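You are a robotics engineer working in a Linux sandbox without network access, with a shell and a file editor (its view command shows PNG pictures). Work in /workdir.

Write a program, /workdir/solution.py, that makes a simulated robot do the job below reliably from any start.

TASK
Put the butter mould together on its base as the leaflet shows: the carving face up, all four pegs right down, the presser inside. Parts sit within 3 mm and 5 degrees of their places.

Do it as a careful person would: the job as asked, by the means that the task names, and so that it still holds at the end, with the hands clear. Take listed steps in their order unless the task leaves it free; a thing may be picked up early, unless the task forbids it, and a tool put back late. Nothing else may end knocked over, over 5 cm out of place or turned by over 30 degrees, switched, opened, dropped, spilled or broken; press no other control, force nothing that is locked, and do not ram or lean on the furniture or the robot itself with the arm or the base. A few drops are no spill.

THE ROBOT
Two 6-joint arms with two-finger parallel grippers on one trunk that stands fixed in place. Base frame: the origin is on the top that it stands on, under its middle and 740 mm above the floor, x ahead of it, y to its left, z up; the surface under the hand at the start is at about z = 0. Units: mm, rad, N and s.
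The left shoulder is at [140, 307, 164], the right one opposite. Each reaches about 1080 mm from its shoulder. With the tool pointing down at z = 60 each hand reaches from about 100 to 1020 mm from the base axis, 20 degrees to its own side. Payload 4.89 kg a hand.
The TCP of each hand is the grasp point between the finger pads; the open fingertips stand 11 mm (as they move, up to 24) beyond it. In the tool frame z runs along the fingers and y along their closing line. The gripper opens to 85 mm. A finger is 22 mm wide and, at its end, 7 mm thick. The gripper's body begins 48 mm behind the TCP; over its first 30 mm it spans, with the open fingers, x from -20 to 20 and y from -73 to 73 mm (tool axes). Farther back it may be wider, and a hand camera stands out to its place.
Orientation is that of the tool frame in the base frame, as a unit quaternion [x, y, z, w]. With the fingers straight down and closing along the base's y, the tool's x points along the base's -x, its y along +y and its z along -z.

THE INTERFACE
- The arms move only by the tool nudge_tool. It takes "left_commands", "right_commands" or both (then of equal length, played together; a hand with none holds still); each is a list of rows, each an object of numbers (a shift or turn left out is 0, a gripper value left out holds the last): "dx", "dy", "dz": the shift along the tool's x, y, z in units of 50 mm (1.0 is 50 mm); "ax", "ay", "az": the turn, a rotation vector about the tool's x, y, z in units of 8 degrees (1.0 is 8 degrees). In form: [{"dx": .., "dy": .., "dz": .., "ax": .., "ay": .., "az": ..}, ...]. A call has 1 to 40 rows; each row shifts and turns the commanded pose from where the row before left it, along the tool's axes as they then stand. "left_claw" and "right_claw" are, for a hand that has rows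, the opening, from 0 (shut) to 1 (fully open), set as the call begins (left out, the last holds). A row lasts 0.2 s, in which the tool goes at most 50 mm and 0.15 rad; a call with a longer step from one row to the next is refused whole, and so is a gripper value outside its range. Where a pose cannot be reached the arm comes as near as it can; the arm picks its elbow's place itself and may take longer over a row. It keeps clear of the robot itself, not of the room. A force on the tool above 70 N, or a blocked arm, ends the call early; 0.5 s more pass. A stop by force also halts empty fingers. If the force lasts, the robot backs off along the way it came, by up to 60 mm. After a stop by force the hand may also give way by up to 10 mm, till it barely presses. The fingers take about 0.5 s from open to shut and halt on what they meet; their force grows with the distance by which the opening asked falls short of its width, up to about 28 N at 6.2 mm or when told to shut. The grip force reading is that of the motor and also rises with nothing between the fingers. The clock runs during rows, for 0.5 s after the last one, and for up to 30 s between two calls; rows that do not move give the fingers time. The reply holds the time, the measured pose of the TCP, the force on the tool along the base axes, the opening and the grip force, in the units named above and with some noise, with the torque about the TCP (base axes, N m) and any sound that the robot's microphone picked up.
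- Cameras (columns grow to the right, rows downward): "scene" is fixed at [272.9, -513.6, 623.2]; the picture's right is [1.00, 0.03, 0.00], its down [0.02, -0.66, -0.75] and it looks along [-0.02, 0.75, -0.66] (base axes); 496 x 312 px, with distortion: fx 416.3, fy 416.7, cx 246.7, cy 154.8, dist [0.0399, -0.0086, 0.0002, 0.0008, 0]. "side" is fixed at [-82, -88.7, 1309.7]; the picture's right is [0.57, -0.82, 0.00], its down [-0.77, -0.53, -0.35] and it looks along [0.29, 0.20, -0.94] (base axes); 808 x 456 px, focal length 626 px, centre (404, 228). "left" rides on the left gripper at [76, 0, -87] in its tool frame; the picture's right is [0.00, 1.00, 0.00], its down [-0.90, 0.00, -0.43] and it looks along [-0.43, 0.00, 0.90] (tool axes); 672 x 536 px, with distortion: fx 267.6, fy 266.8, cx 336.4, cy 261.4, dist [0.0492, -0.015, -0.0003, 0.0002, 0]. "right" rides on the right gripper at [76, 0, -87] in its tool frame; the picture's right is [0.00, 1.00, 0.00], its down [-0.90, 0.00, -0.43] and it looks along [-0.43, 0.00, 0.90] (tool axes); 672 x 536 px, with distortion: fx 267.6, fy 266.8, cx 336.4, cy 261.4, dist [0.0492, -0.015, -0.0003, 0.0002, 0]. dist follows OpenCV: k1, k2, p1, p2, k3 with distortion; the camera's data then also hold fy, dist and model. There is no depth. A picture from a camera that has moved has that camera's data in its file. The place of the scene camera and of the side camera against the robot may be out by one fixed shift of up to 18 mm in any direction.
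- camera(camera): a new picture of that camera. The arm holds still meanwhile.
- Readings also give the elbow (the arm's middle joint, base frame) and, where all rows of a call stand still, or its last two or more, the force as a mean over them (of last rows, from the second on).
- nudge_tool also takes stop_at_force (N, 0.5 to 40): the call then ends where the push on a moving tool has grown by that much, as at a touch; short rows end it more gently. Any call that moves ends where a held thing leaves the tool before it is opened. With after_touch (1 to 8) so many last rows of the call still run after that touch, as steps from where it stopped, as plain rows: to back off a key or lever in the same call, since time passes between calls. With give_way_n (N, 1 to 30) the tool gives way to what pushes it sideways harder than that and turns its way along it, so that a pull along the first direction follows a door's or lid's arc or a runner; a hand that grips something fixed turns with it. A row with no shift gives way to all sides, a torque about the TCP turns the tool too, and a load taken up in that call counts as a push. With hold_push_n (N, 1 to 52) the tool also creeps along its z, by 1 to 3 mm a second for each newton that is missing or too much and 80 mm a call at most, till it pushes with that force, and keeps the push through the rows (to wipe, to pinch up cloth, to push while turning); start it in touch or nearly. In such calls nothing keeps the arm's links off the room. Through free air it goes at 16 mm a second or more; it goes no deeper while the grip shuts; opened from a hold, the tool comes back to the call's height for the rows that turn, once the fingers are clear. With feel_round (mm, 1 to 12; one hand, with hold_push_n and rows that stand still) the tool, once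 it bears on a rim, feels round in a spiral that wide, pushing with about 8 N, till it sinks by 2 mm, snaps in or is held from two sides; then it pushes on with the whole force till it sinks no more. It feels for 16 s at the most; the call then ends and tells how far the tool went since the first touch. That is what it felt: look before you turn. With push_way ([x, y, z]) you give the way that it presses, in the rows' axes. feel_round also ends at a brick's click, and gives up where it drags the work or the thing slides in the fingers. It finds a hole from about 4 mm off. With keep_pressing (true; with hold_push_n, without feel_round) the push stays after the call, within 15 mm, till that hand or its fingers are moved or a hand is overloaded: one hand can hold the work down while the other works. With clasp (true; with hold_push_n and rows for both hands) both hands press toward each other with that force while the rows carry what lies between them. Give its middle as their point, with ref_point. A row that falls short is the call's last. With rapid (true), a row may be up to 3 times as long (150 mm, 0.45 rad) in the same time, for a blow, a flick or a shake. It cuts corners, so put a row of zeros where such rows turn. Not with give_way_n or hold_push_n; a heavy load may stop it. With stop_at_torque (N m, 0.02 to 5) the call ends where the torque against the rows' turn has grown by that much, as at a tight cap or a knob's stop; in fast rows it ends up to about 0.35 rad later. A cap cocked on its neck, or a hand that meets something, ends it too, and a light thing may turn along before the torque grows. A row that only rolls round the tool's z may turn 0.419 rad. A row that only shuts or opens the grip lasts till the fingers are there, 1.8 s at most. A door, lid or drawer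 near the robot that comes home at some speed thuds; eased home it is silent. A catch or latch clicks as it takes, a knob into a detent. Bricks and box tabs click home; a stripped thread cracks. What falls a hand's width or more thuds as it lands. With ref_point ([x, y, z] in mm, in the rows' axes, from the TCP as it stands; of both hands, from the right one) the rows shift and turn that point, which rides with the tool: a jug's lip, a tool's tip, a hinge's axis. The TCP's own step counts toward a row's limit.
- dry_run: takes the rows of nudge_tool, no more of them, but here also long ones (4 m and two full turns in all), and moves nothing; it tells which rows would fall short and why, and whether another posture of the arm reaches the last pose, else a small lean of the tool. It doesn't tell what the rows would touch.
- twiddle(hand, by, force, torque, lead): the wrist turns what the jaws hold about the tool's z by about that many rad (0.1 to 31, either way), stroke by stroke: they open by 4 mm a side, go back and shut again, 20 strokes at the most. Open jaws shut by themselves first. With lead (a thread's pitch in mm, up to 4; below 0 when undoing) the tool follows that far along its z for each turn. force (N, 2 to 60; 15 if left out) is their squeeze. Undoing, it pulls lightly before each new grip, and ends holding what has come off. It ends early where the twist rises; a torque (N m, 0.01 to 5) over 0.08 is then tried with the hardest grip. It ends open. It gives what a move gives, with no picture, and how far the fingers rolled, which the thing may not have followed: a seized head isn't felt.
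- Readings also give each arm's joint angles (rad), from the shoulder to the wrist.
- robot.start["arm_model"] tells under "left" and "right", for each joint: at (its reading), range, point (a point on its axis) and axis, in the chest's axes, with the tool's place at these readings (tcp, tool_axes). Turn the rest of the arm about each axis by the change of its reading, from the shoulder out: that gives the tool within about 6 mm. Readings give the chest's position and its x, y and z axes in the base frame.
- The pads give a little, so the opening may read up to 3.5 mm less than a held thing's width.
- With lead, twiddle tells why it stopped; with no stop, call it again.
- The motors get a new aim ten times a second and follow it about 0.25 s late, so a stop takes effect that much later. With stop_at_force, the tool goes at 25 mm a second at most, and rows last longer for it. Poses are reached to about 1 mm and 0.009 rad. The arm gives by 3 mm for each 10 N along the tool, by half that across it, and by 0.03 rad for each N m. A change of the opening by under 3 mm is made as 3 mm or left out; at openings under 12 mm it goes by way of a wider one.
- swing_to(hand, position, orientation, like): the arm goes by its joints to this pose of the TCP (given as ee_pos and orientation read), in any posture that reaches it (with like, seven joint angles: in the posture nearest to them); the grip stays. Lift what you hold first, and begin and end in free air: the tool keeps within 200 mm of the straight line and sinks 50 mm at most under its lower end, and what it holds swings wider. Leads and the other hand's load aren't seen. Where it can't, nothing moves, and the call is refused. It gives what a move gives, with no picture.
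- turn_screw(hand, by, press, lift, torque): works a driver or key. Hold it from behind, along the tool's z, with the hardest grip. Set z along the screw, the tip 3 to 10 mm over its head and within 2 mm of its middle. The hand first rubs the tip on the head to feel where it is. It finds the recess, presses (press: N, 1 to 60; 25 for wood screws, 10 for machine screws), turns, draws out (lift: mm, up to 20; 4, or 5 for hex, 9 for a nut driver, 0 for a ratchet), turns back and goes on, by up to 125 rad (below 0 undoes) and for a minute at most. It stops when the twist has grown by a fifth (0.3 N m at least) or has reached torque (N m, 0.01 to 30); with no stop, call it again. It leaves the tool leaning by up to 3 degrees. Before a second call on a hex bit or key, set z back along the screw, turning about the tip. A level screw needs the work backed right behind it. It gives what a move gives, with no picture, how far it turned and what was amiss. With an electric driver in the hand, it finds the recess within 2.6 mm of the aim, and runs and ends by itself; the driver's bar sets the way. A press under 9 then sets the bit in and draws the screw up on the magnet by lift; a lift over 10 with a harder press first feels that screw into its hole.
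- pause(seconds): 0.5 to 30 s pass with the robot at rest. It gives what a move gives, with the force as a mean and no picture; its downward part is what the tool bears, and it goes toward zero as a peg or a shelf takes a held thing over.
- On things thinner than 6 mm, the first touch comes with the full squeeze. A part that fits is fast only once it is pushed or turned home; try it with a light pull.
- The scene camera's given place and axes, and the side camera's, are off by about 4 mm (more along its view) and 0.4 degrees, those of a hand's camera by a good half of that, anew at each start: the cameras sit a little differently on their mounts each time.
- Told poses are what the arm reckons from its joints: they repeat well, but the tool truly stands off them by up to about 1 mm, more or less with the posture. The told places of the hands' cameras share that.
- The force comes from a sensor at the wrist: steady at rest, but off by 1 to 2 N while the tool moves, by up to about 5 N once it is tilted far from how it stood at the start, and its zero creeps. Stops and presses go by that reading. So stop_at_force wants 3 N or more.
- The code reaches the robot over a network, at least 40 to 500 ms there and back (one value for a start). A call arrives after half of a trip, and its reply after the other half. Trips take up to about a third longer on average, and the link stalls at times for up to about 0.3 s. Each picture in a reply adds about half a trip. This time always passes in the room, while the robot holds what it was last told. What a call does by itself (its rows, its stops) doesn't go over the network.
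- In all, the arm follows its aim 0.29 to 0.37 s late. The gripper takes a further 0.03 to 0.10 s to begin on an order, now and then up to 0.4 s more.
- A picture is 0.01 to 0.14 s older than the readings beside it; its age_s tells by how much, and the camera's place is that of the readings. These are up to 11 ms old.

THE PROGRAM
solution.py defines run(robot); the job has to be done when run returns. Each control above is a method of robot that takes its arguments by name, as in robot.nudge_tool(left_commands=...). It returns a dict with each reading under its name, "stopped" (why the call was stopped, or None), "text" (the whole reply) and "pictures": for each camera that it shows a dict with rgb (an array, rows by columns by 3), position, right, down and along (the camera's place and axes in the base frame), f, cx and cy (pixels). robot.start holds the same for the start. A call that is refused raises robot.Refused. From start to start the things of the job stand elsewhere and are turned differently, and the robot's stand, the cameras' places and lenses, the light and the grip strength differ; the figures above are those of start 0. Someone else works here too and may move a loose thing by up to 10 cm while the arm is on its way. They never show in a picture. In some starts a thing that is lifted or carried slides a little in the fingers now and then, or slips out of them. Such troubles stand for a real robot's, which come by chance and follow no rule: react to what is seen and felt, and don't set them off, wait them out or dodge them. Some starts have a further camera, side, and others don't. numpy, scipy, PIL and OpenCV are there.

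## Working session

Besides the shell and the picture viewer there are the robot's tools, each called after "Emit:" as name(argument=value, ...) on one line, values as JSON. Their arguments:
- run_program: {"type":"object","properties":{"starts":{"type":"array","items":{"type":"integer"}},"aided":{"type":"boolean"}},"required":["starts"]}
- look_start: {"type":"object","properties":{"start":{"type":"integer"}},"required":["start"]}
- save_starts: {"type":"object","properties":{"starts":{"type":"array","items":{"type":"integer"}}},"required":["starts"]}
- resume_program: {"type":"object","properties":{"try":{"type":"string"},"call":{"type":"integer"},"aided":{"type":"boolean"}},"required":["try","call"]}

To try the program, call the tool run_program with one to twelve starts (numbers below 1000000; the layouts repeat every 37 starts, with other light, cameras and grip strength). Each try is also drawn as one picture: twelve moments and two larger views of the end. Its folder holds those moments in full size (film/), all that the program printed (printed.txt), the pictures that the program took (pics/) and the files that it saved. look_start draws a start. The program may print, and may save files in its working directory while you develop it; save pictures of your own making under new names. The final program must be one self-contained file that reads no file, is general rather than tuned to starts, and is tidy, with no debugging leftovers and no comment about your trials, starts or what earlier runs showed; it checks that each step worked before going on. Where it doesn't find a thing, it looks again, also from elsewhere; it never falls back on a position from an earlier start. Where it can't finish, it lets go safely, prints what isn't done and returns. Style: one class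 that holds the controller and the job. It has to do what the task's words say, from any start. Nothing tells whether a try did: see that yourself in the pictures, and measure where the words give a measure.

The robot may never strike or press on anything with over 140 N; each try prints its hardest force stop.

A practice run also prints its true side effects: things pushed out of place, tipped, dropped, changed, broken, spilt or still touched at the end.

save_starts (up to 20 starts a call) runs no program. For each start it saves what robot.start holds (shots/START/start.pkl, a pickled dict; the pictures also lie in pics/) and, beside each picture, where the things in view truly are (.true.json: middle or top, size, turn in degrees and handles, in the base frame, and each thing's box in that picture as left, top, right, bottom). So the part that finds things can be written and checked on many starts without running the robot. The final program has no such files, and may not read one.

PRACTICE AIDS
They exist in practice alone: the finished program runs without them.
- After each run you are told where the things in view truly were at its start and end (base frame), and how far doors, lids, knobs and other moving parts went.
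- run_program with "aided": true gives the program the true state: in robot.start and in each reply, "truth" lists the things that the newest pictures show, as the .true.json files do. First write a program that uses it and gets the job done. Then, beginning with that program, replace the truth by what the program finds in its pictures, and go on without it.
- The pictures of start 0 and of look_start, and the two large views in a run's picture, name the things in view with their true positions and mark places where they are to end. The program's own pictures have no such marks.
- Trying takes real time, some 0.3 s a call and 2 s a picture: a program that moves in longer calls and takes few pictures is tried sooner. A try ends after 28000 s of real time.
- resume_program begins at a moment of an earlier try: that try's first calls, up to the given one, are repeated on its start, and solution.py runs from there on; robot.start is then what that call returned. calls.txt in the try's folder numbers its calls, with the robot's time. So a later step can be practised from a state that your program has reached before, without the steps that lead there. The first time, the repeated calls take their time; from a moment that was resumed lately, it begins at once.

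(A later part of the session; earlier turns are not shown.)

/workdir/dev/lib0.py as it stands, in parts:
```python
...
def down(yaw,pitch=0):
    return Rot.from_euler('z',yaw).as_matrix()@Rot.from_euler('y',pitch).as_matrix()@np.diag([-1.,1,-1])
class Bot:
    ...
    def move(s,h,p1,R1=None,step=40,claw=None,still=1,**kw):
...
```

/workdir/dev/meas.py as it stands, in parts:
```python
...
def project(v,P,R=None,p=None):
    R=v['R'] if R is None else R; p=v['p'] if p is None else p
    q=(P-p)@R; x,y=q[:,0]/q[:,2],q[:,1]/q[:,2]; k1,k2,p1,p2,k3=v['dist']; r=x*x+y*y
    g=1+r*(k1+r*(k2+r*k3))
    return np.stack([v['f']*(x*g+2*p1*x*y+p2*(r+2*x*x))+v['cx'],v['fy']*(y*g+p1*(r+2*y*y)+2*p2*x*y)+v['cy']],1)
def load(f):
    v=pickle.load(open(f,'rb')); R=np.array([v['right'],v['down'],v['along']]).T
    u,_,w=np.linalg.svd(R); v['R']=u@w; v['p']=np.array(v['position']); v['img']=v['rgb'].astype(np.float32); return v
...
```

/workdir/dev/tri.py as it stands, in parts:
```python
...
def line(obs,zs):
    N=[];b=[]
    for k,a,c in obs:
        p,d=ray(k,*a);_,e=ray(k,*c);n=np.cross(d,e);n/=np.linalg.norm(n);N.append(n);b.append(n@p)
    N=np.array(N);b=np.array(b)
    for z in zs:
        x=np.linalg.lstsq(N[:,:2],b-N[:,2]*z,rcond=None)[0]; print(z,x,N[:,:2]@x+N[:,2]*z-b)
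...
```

View /workdir/a.png

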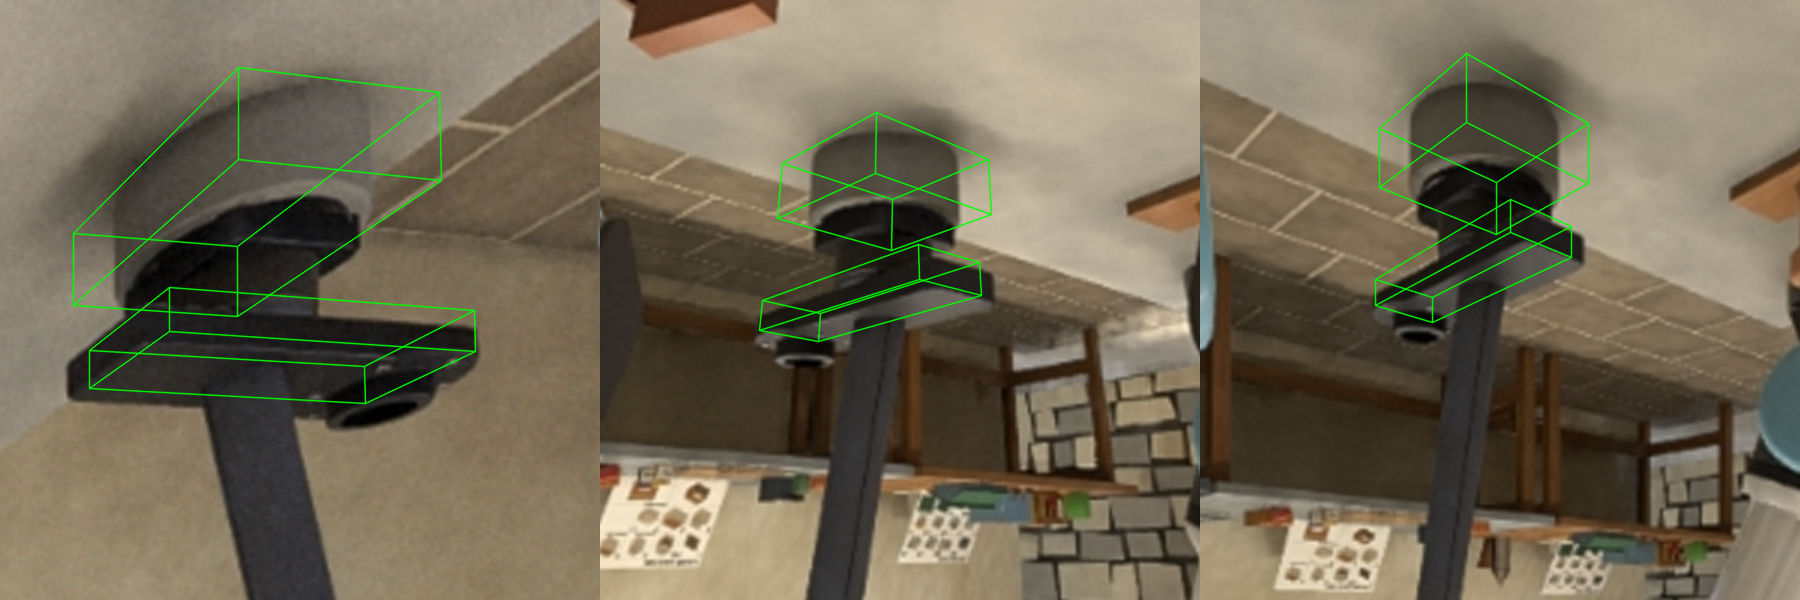

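View /workdir/b.png

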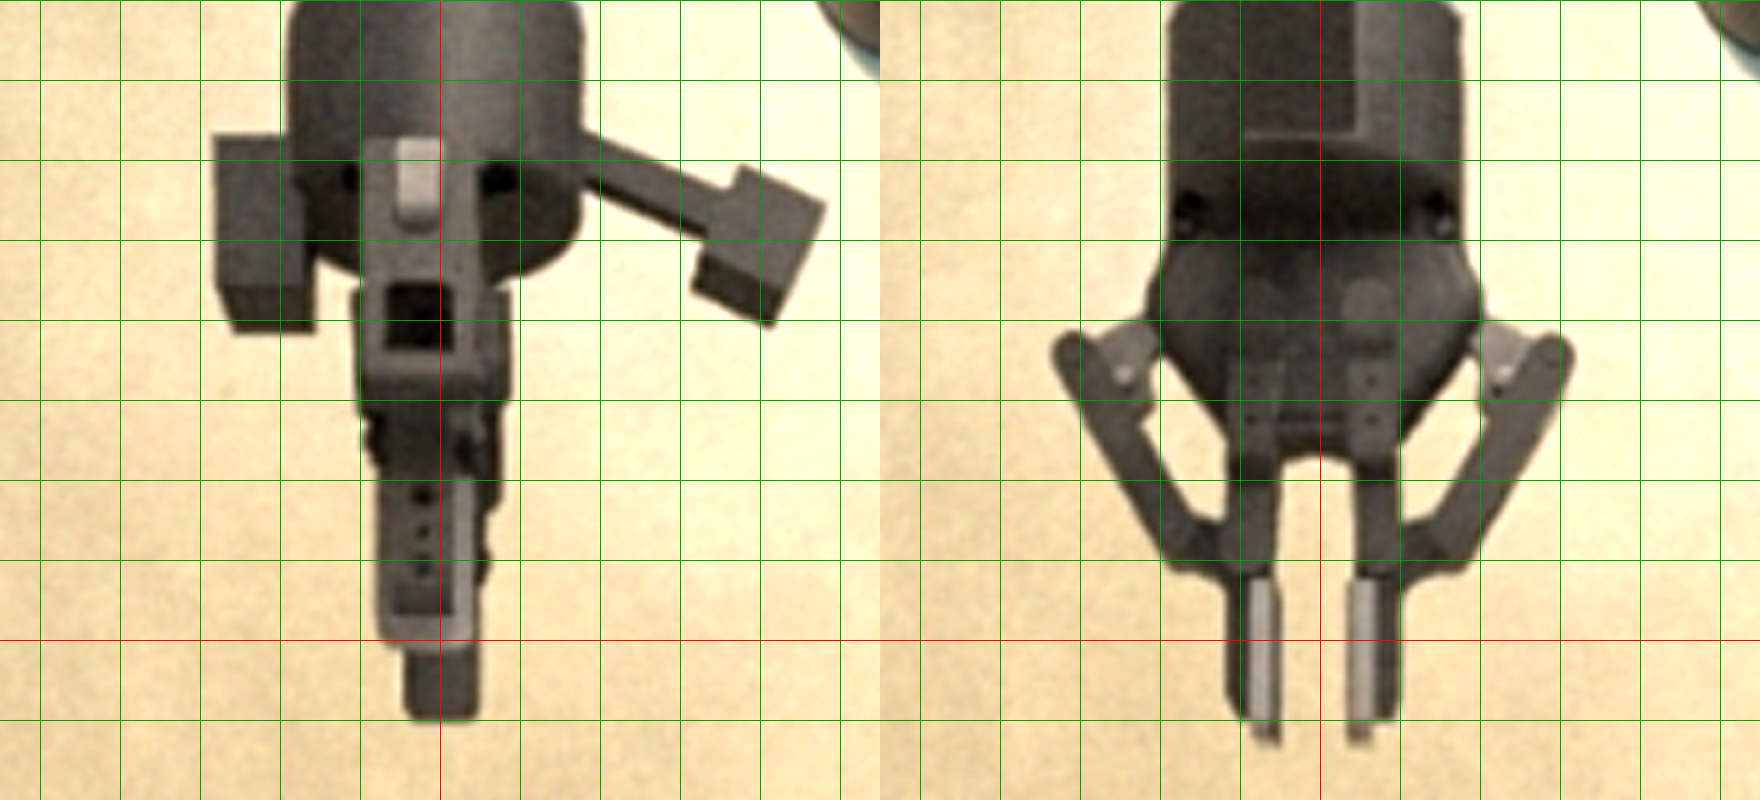

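```bash
cd /workdir; cat > dev/kin.py <<'EOF'
import numpy as np
from scipy.spatial.transform import Rotation as Rot
UP=np.array([0,0,1.])
MIRROR={'right':np.array([1,1,1.]),'left':np.array([1,-1,1.])}
FOOT=np.array([60,-420,164.])
def solve_arm(h,p,R):
    m=MIRROR[h]; z=R[:,2]*m; x=R[:,0]*m
    w=p*m-242*z-FOOT
    rho=np.hypot(w[0],w[1])
    if rho<136: return None
    q0=np.arctan2(w[1],w[0])-np.arcsin(134/rho)
    u=np.array([np.cos(q0),np.sin(q0),0]); n=np.array([-u[1],u[0],0])
    e=np.cross(z,n); e/=np.linalg.norm(e)
    w2=w-100*e; a,b=w2@u,w2[2]
    c=(a*a+b*b-425**2-392**2)/(2*425*392)
    if abs(c)>1: return None
    q3=np.arccos(c); q1=np.arctan2(a,b)-np.arctan2(392*np.sin(q3),425+392*c)
    phi=np.arctan2(-e[2],e@u); q4=q1+q3-phi; q5=np.arccos(z@n)
    q6=np.arctan2(np.cross(e,-x)@z,-x@e)
    el=FOOT+425*(np.sin(q1)*u+np.cos(q1)*UP); W1=FOOT+w2-134*n; W2=FOOT+w2; W3=FOOT+w
    f=(W1-el)/392
    caps={'column':(FOOT-160*UP,FOOT+20*UP,60),'shoulder':(FOOT+38*n,FOOT+158*n,60),'upper':(FOOT+138*n,FOOT+138*n+(el-FOOT)*400/425,50),
      'elbow':(el+27*n,el+147*n,55),'fore':(el+7*n+10*f,el+7*n+390*f,38),'w1':(W1-13*n,W1+127*n,40),'w2':(W2-10*e,W2+110*e,40),'w3':(W3-20*z,W3+100*z,40)}
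    caps={k:(a*m,b*m,r) for k,(a,b,r) in caps.items()}
    T=lambda *v:p+R@np.array(v,float)
    caps.update(body=(T(0,0,-140),T(0,0,-85),38),cam=(T(80,-5,-98),T(80,5,-98),20),knuckle=(T(0,-55,-60),T(0,55,-60),20),link=(T(0,-58,-25),T(0,58,-25),15),tips=(T(0,-45,5),T(0,45,5),12))
    return np.array([q0,q1,0,q3,q4,q5,q6]),caps
MAST={'pole':(np.array([0,0,100.]),np.array([-190,0,1000.]),17),'foot':(np.array([0,0,0.]),np.array([0,0,30.]),50),'bracket':(np.array([-85,0,100.]),np.array([45,0,100.]),30)}
def segdist(a,b,c,d):
    u,v,w=b-a,d-c,a-c
    A,B,C,D,E=u@u,u@v,v@v,u@w,v@w
    s=np.clip((B*E-C*D)/max(A*C-B*B,1e-6),0,1); t=np.clip((B*s+E)/C,0,1); s=np.clip((B*t-D)/A,0,1)
    return np.linalg.norm(w+s*u-t*v)
def gaps(c,o):
    out=[]
    def g(k,l,a,b): out.append((segdist(a[0],a[1],b[0],b[1])-a[2]-b[2],k,l))
    for k in c:
        if k not in('column',):
            for l in MAST: g(k,l,c[k],MAST[l])
            for l in o: g(k,'o_'+l,c[k],o[l])
        if k in('w1','w2','w3','body','cam','knuckle','link','tips'):
            for l in('column','shoulder','upper'): g(k,l,c[k],c[l])
        if k in('body','cam','knuckle','link','tips'):
            g(k,'fore',c[k],c['fore'])
    return sorted(out)
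EOF
python3 - <<'EOF'
import sys; sys.path.insert(0,'dev')
from kin import *
import pickle,glob
np.set_printoptions(suppress=True,precision=3,linewidth=200)
for f in sorted(glob.glob('runs/007*/m[1256].pkl'))+glob.glob('runs/006*/p*[1].pkl'):
    s=pickle.load(open(f,'rb')); C={}
    for h in('left','right'):
        q,C[h]=solve_arm(h,np.array(s[h+'_ee_pos']),Rot.from_quat(s[h+'_orientation']).as_matrix()); print(h,q-s[h+'_joint angles'])
    print(f,gaps(C['left'],C['right'])[:3],gaps(C['right'],C['left'])[:3])
EOF
cat dev/lib0.py dev/kin.py > solution.py; cat >> solution.py <<'EOF'
import re
def run(robot):
    b=Bot(robot); rng=np.random.default_rng(0); log=[]
    def probe(h,n,lo,hi,yaw):
        o='left' if h=='right' else 'right'
        for i in range(n):
            p0,R0=b.cmd[h]; y0=np.arctan2(-R0[1,0],-R0[0,0])
            p1=rng.uniform(lo,hi); R1=down(y0+rng.uniform(-yaw,yaw),rng.choice([0,0,0.5,-0.5]))
            mid=np.array([*(p0[:2]+0.6*(p1-p0)[:2]),p0[2]])
            rows=b.rows(p0,R0,mid,R1,1e4,10)+b.rows(mid,R1,p1,R1,1e4,10)
            t=robot.dry_run(**{h+'_commands':rows})['text']
            log.append(dict(h=h,p0=p0,R0=R0,mid=mid,p1=p1,R1=R1,text=t,other=b.cmd[o]))
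    b.move('left',[450,600,500])
    b.move('right',[420,-250,250])
    probe('right',110,[-30,-520,30],[280,150,120],2.0)
    b.move('right',[400,100,230],down(0.8))
    probe('right',90,[-30,0,30],[300,550,120],2.0)
    b.move('right',[400,-100,230],down(0.8))
    b.move('left',[420,330,350])
    probe('right',60,[100,100,30],[500,550,320],2.0)
    pickle.dump(log,open('log.pkl','wb'))
EOF
```

```text
left [-0.    -0.001  0.    -0.    -0.001 -0.    -0.   ]
right [-0.001  0.001  0.     0.    -0.002  0.    -0.003]
runs/007_start20/m1.pkl [(np.float64(115.19503533349535), 'cam', 'fore'), (np.float64(115.89026010187388), 'body', 'fore'), (np.float64(170.09642438064216), 'elbow', 'pole')] [(np.float64(141.25270155963992), 'body', 'fore'), (np.float64(164.98549314728672), 'tips', 'upper'), (np.float64(174.32401669784613), 'link', 'upper')]
left [-0.    -0.001  0.    -0.    -0.001 -0.    -0.   ]
right [ 0.001  0.001  0.    -0.    -0.     0.    -0.001]
runs/007_start20/m2.pkl [(np.float64(115.19503533349535), 'cam', 'fore'), (np.float64(115.89026010187388), 'body', 'fore'), (np.float64(170.09642438064216), 'elbow', 'pole')] [(np.float64(152.62326689905217), 'link', 'upper'), (np.float64(156.9037782806026), 'body', 'fore'), (np.float64(158.4703389943551), 'elbow', 'pole')]
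left [ 0.    -0.001  0.    -0.001  0.001  0.001  0.001]
right [-0.001 -0.001  0.    -0.     0.    -0.002  0.001]
runs/007_start20/m5.pkl [(np.float64(141.1929245344909), 'body', 'fore'), (np.float64(164.8436247205144), 'tips', 'upper'), (np.float64(174.20303061998055), 'link', 'upper')] [(np.float64(115.89557642139644), 'body', 'fore'), (np.float64(116.58029575549284), 'cam', 'fore'), (np.float64(156.15435967345394), 'elbow', 'pole')]
left [-0.    -0.001  0.    -0.     0.002 -0.001  0.001]
right [-0.001 -0.001  0.    -0.     0.    -0.002  0.001]
runs/007_start20/m6.pkl [(np.float64(112.33984382984369), 'tips', 'shoulder'), (np.float64(121.6630562748164), 'link', 'shoulder'), (np.float64(124.86183100786164), 'tips', 'upper')] [(np.float64(115.89557642139644), 'body', 'fore'), (np.float64(116.58029575549284), 'cam', 'fore'), (np.float64(156.15435967345394), 'elbow', 'pole')]
left [ 0.     0.     0.     0.001  0.001 -0.     0.   ]
right [ 0.     0.001  0.     0.001  0.001  0.001 -0.   ]
runs/006_start20/presser1.pkl [(np.float64(111.17289993842502), 'cam', 'fore'), (np.float64(116.13562487251619), 'body', 'fore'), (np.float64(179.72216706801174), 'knuckle', 'fore')] [(np.float64(20.664540362330285), 'cam', 'shoulder'), (np.float64(30.667350526679044), 'cam', 'upper'), (np.float64(70.45251097152189), 'body', 'shoulder')]
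left [-0.001  0.     0.    -0.     0.    -0.    -0.001]
right [ 0.001 -0.001  0.     0.     0.    -0.    -0.   ]
runs/006_start20/plate1.pkl [(np.float64(1.174148663804587), 'elbow', 'pole'), (np.float64(27.125936692714504), 'upper', 'pole'), (np.float64(39.622329404651154), 'link', 'shoulder')] [(np.float64(116.09918069955714), 'body', 'fore'), (np.float64(129.60849380784384), 'cam', 'fore'), (np.float64(163.75182424696538), 'knuckle', 'fore')]
```

Emit:
run_program(starts=[20], aided=true)

```text
start 20: the program ran to its end; ended at 122 s after 265 calls; force stops 0; side effects: none; picture: runs/008_start20/film.png
truly, at the start (base frame, mm): mould base middle [293.0, 198.0, 13.0], turned 90.0 degrees; carved plate middle [200.0, 445.0, 7.0], turned -18.0 degrees; end board middle [258.0, -111.0, 28.0], turned 101.0 degrees; side board middle [440.0, 291.0, 28.0], turned -87.0 degrees; end board middle [136.0, 212.0, 28.0], turned -22.0 degrees; side board middle [428.0, 471.0, 28.0], turned 10.0 degrees; corner peg middle [446.0, 67.0, 49.0], turned -77.0 degrees; corner peg middle [457.0, 19.0, 49.0], turned -77.0 degrees; corner peg middle [469.0, -30.0, 49.0], turned -77.0 degrees; corner peg middle [481.0, -78.0, 49.0], turned -77.0 degrees; butter presser middle [125.0, -205.0, 42.0], turned 6.0 degrees; leaflet middle [644.0, 155.0, 133.0], turned -86.0 degrees; peg block middle [463.0, -6.0, 18.0], turned -77.0 degrees; buttermilk basin middle [650.0, -310.0, 43.0], turned -90.0 degrees; butter paddle middle [530.0, 624.0, 7.0], turned 93.0 degrees
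truly, at the end (base frame, mm): mould base middle [293.0, 198.0, 13.0], turned 90.0 degrees; carved plate middle [200.0, 445.0, 7.0], turned -18.0 degrees; end board middle [258.0, -111.0, 28.0], turned 101.0 degrees; side board middle [440.0, 291.0, 28.0], turned -87.0 degrees; end board middle [136.0, 212.0, 28.0], turned -22.0 degrees; side board middle [428.0, 471.0, 28.0], turned 10.0 degrees; corner peg middle [446.0, 67.0, 49.0], turned -77.0 degrees; corner peg middle [457.0, 19.0, 49.0], turned -77.0 degrees; corner peg middle [469.0, -30.0, 49.0], turned -77.0 degrees; corner peg middle [481.0, -78.0, 49.0], turned -77.0 degrees; butter presser middle [125.0, -205.0, 42.0], turned 6.0 degrees; peg block middle [463.0, -6.0, 18.0], turned -77.0 degrees; leaflet middle [644.0, 155.0, 133.0], turned -86.0 degrees; buttermilk basin middle [650.0, -310.0, 43.0], turned -90.0 degrees
move left [450. 600. 500.] err [-0.2 -0.2  0.1] [-0.11  0.    0.  ] None 2.7 F [0.0, 0.0, -0.2] w 85.1
move right [ 420. -250.  250.] err [-0.2  0.1  0.5] [ 0.   -0.11  0.  ] None 5.2 F [-0.1, -0.1, -0.8] w 85.1
move right [400. 100. 230.] err [0.  0.1 0.3] [-0.04  0.11  0.21] None 54.0 F [-0.1, -0.5, -0.7] w 85.1
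move right [ 400. -100.  230.] err [0. 0. 0.] [0.17 0.19 0.06] None 94.2 F [-0.2, -0.3, -0.6] w 85.1
move left [420. 330. 350.] err [-0.6 -0.6 -0.6] [0. 0. 0.] None 97.0 F [0.7, 0.3, 0.1] w 85.1
```

```bash
cd /workdir; cat > dev/probe.py <<'EOF'
import sys; sys.path.insert(0,'dev')
from kin import *
import pickle,glob,re,collections
np.set_printoptions(suppress=True,precision=1,linewidth=200)
L=pickle.load(open(glob.glob('runs/008*/log.pkl')[0],'rb'))
print(collections.Counter(re.sub(r'[\d.]+','#',l['text']) for l in L))
B=collections.defaultdict(list);OK=collections.defaultdict(lambda:999)
for l in L:
    oc=solve_arm('left',*l['other'])[1]
    m=re.search(r'\(row (\d): (.*?); short by ([\d.]+) mm and ([\d.]+) rad',l['text'])
    rv=Rot.from_matrix(l['R0'].T@l['R1']).as_rotvec()
    def at(t):
        if t<=1: return l['p0']+t*(l['mid']-l['p0']),l['R0']@Rot.from_rotvec(rv*t).as_matrix()
        return l['mid']+(t-1)*(l['p1']-l['mid']),l['R1']
    end=2
    if m:
        r=int(m[1]); Ln=np.linalg.norm((l['mid']-l['p0']) if r==1 else (l['p1']-l['mid'])); end=r-float(m[3])/Ln
        s=solve_arm('right',*at(end))
        if s:
            g=gaps(s[1],oc)[0]; B[(m[2][:45],g[1],g[2])].append(round(g[0]))
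            if g[0]>50: print(m[2],at(end)[0],s[0],g)
    for t in np.arange(0,end-0.05,0.1).tolist()+([2] if not m else []):
        s=solve_arm('right',*at(t))
        if s:
            for g in gaps(s[1],oc)[:4]: OK[g[1:]]=min(OK[g[1:]],round(g[0]))
for k in sorted(B): print(k,sorted(B[k]))
print({k:v for k,v in OK.items() if v<45})
EOF
python3 dev/probe.py
```

```text
Counter({'every row is in reach': 117, 'right hand would fall short: row #, # (row #: the arm would meet the other arm; short by # mm and # rad; no clear posture reaches the last pose from here)': 29, 'right hand would fall short: row # (row #: the arm would meet the other arm; short by # mm and # rad; no clear posture reaches the last pose from here)': 20, "right hand would fall short: row # (row #: the arm would meet the robot's body; short by # mm and # rad; no clear posture reaches the last pose from here)": 19, "right hand would fall short: row # (row #: the arm would meet the robot's body; short by # mm and # rad; no clear posture reaches the last pose from here; it does with the tool turned by [-#, #, #] rad about the base axes)": 12, 'right hand would fall short: row # (row #: the arm would meet the other arm; short by # mm and # rad; no clear posture reaches the last pose from here; it does with the tool turned by [#, #, #] rad about the base axes)': 9, "right hand would fall short: row # (row #: the arm would meet the robot's body; short by # mm and # rad; no clear posture reaches the last pose from here; it does with the tool turned by [-#, -#, #] rad about the base axes)": 6, 'right hand would fall short: row # (row #: the arm would meet the other arm; short by # mm and # rad; no clear posture reaches the last pose from here; it does with the tool turned by [#, -#, #] rad about the base axes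)': 6, "right hand would fall short: row # (row #: the arm would meet the robot's body; short by # mm and # rad; no clear posture reaches the last pose from here; it does with the tool turned by [-#, #, -#] rad about the base axes)": 5, 'right hand would fall short: row # (row #: the arm would meet the other arm; short by # mm and # rad; another posture of the arm reaches the last pose)': 5, 'right hand would fall short: row # (row #: the arm would meet the other arm; short by # mm and # rad; no clear posture reaches the last pose from here; it does with the tool turned by [-#, #, #] rad about the base axes)': 5, 'right hand would fall short: row #, # (row #: the arm would meet the other arm; short by # mm and # rad; another posture of the arm reaches the last pose)': 4, "right hand would fall short: row # (row #: the arm would meet the robot's body; short by # mm and # rad; no clear posture reaches the last pose from here; it does with the tool turned by [#, #, #] rad about the base axes)": 3, "right hand would fall short: row #, # (row #: the arm would meet the robot's body; short by # mm and # rad; no clear posture reaches the last pose from here)": 3, "right hand would fall short: row # (row #: the arm would meet the robot's body; short by # mm and # rad; no clear posture reaches the last pose from here; it does with the tool turned by [-#, -#, -#] rad about the base axes)": 3, 'right hand would fall short: row #, # (row #: the arm would meet the other arm; short by # mm and # rad; no clear posture reaches the last pose from here; it does with the tool turned by [#, -#, #] rad about the base axes)': 3, 'right hand would fall short: row # (row #: the arm would meet the other arm; short by # mm and # rad; no clear posture reaches the last pose from here; it does with the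 tool turned by [#, -#, -#] rad about the base axes)': 3, "right hand would fall short: row # (row #: the arm would meet the robot's body; short by # mm and # rad; another posture of the arm reaches the last pose)": 2, "right hand would fall short: row # (row #: the arm would meet the robot's body; short by # mm and # rad; no clear posture reaches the last pose from here; it does with the tool turned by [#, -#, #] rad about the base axes)": 1, 'right hand would fall short: row # (row #: joint # at its end (# is at the shoulder); short by # mm and # rad; no clear posture reaches the last pose from here)': 1, "right hand would fall short: row # (row #: the arm would meet the robot's body; short by # mm and # rad; no clear posture reaches the last pose from here; it does with the tool turned by [#, -#, -#] rad about the base axes)": 1, "right hand would fall short: row #, # (row #: the arm would meet the robot's body; short by # mm and # rad; no clear posture reaches the last pose from here; it does with the tool turned by [-#, -#, -#] rad about the base axes)": 1, 'right hand would fall short: row # (row #: the arm would meet the other arm; short by # mm and # rad; no clear posture reaches the last pose from here; it does with the tool turned by [-#, -#, #] rad about the base axes)': 1, 'right hand would fall short: row # (row #: the arm would meet the other arm; short by # mm and # rad; no clear posture reaches the last pose from here; it does with the tool turned by [#, #, -#] rad about the base axes)': 1})
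('joint 6 at its end (1 is at the shoulder)', 'knuckle', 'pole') [22]
('the arm would meet the other arm', 'body', 'o_shoulder') [41]
('the arm would meet the other arm', 'cam', 'o_shoulder') [21, 25]
('the arm would meet the other arm', 'cam', 'o_upper') [-7, 1, 4, 8, 8, 9, 13, 14, 17, 18, 31]
('the arm would meet the other arm', 'knuckle', 'o_shoulder') [4, 11, 25]
('the arm would meet the other arm', 'knuckle', 'o_upper') [19, 21, 21, 21, 22, 23, 24, 29, 32, 34]
('the arm would meet the other arm', 'link', 'o_shoulder') [8, 11, 14, 20, 23, 28, 32]
('the arm would meet the other arm', 'link', 'o_upper') [20, 24, 26, 26]
('the arm would meet the other arm', 'tips', 'o_shoulder') [-1, 11, 15, 17, 18, 19, 23, 23, 27, 29]
('the arm would meet the other arm', 'w1', 'o_cam') [26, 28]
('the arm would meet the other arm', 'w2', 'o_cam') [-15, -10, -10, -10, -8, 21]
('the arm would meet the other arm', 'w2', 'o_knuckle') [0, 4]
('the arm would meet the other arm', 'w2', 'o_upper') [-3, 0, 20, 29, 39, 44, 44]
('the arm would meet the other arm', 'w2', 'o_w2') [14]
('the arm would meet the other arm', 'w3', 'o_cam') [-2, 4, 15]
('the arm would meet the other arm', 'w3', 'o_fore') [23]
('the arm would meet the other arm', 'w3', 'o_knuckle') [-9, -7, -4, -4, -3, 0, 2, 2]
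('the arm would meet the other arm', 'w3', 'o_upper') [29, 34, 36, 43, 44, 45, 45, 45]
("the arm would meet the robot's body", 'cam', 'bracket') [-37]
("the arm would meet the robot's body", 'cam', 'pole') [-5, -4, -3]
("the arm would meet the robot's body", 'cam', 'shoulder') [4, 16, 21, 21, 23, 26, 28, 36]
("the arm would meet the robot's body", 'elbow', 'pole') [1, 3, 32]
("the arm would meet the robot's body", 'knuckle', 'pole') [1, 6]
("the arm would meet the robot's body", 'knuckle', 'shoulder') [14, 27, 33]
("the arm would meet the robot's body", 'link', 'bracket') [-6]
("the arm would meet the robot's body", 'link', 'column') [27]
("the arm would meet the robot's body", 'link', 'pole') [-1]
("the arm would meet the robot's body", 'link', 'shoulder') [9, 23, 23, 25, 25, 28]
("the arm would meet the robot's body", 'tips', 'bracket') [-41, -21, -16, -5]
("the arm would meet the robot's body", 'tips', 'column') [21]
("the arm would meet the robot's body", 'tips', 'shoulder') [15, 17, 19, 19, 20, 20, 21, 23, 24, 24, 26, 26]
("the arm would meet the robot's body", 'w1', 'column') [39, 40]
("the arm would meet the robot's body", 'w2', 'pole') [-8, -7, -6, -5, -4, -3, 2]
("the arm would meet the robot's body", 'w3', 'pole') [-4]
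{('link', 'shoulder'): 21, ('tips', 'shoulder'): 23, ('link', 'upper'): 44, ('tips', 'upper'): 43, ('knuckle', 'shoulder'): 26, ('w2', 'upper'): 40, ('w1', 'column'): 40, ('w2', 'shoulder'): 43, ('link', 'bracket'): -19, ('knuckle', 'bracket'): -26, ('cam', 'shoulder'): 14, ('w2', 'pole'): 3, ('body', 'bracket'): -7, ('w3', 'bracket'): 1, ('tips', 'bracket'): -21, ('cam', 'pole'): 6, ('body', 'pole'): 29, ('tips', 'pole'): 12, ('tips', 'foot'): 6, ('knuckle', 'upper'): 40, ('link', 'column'): 35, ('tips', 'column'): 39, ('elbow', 'pole'): 2, ('upper', 'pole'): 27, ('w1', 'pole'): 12, ('w3', 'pole'): 19, ('knuckle', 'o_shoulder'): 6, ('link', 'o_shoulder'): 15, ('body', 'o_shoulder'): 36, ('w2', 'o_upper'): 6, ('knuckle', 'pole'): 23, ('link', 'pole'): 7, ('cam', 'bracket'): -26, ('cam', 'foot'): 11, ('cam', 'upper'): 39, ('w3', 'o_upper'): 3, ('cam', 'o_shoulder'): 17, ('link', 'foot'): 12, ('knuckle', 'foot'): 35, ('cam', 'o_upper'): 12, ('tips', 'o_shoulder'): 9, ('knuckle', 'o_upper'): 32, ('link', 'o_upper'): 33, ('tips', 'o_upper'): 39, ('body', 'o_upper'): 33, ('w1', 'o_upper'): 19, ('knuckle', 'o_tips'): 17, ('w3', 'o_knuckle'): -14, ('w3', 'o_link'): 4, ('body', 'o_link'): -20, ('body', 'o_knuckle'): -25, ('body', 'o_tips'): 17, ('w3', 'o_tips'): 19, ('w2', 'o_cam'): -4, ('w2', 'o_link'): 11, ('w3', 'o_cam'): -6, ('w2', 'o_tips'): 5, ('w2', 'o_knuckle'): 4, ('w2', 'o_body'): 10, ('w1', 'o_link'): 20, ('w1', 'o_knuckle'): 33, ('cam', 'o_link'): 6, ('cam', 'o_tips'): 8, ('w3', 'o_w2'): 12, ('w3', 'o_w1'): 15, ('body', 'o_cam'): 35, ('w2', 'o_w2'): 26, ('w3', 'o_fore'): 41, ('w2', 'o_w3'): -7, ('w1', 'o_cam'): 34, ('fore', 'o_cam'): 42, ('w1', 'o_tips'): 11}
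```

```bash
cd /workdir; cat > dev/leaf.py <<'EOF'
import sys; sys.path.insert(0,'dev')
from meas import *
import glob
for run in('004','006','007'):
  for h in('left','right'):
    A=[];b=[];rv=[]
    for f in glob.glob(f'runs/{run}*/*.pkl'):
        v=load(f)
        if v.get('hand','left' if f.endswith('/11.pkl') else 'right')!=h: continue
        R=Rot.from_quat(v[h+'_orientation']).as_matrix(); A.append(np.hstack([R,np.eye(3)])); b.append(v['p']-v[h+'_ee_pos']); rv.append(np.degrees(Rot.from_matrix(R.T@v['R']@np.array([[0,1,0],[-0.9032,0,-0.4292],[-0.4292,0,0.9032]])).as_rotvec()))
    if len(A)>4:
        A=np.vstack(A);b=np.concatenate(b);x=np.linalg.lstsq(A,b,rcond=None)[0]; print(run,h,x,np.std(A@x-b),np.mean(rv,0),np.std(rv,0))
def flat(v,c,yaw,lean,x0,S=2):
    a=np.radians(yaw); ex=np.array([np.cos(a),np.sin(a),0]); ey=np.array([-np.sin(a),np.cos(a),0]); l=np.radians(lean)
    u,w=np.meshgrid(np.arange(-230,230,1/S),np.arange(320,-20,-1/S))
    P=np.array([*c,0])+x0*ey+u.reshape(-1,1)*ex+w.reshape(-1,1)*(np.sin(l)*ey+np.cos(l)*np.array([0,0,1]))
    uv=project(v,P).reshape(*u.shape,2).astype(np.float32)
    im=cv2.remap(v['rgb'][:,:,::-1].copy(),uv[...,0],uv[...,1],cv2.INTER_CUBIC)
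    for t in range(-200,230,50): cv2.line(im,((t+230)*S,0),((t+230)*S,700),(0,160,0) if t else (0,0,255))
    for t in range(0,320,50): cv2.line(im,(0,(320-t)*S),(920,(320-t)*S),(0,160,0) if t else (0,0,255))
    return im
D=glob.glob('runs/007*/')[0]
ims=[flat(load(D+k+'.pkl'),(644,155),-86,28,-96.5) for k in('m2','m3')]
ims2=[flat(load(f'runs/004_start0/{k}.pkl'),(549,130),-90,28,-96.5) for k in(0,2)]
cv2.imwrite('a.jpg',np.vstack([np.hstack(ims),np.hstack(ims2)]))
EOF
python3 dev/leaf.py
```

```text
004 right [ 75.66  -0.03 -86.92   0.59  -0.53  -1.73] 0.18068160960894475 [ 0.01 -0.02 -0.06] [0.05 0.09 0.05]
006 left [ 75.63  -0.06 -87.27   0.54   0.46   0.37] 0.11305833977353001 [-0.02 -0.04  0.02] [0.03 0.02 0.04]
006 right [ 75.67   0.01 -87.07   0.33  -0.94  -1.95] 0.14430109660246548 [ 0.01 -0.07  0.02] [0.05 0.05 0.04]
007 right [ 75.58  -0.03 -87.16   0.31  -0.88  -2.05] 0.1630234520056543 [ 0.02 -0.08  0.03] [0.03 0.06 0.04]
```

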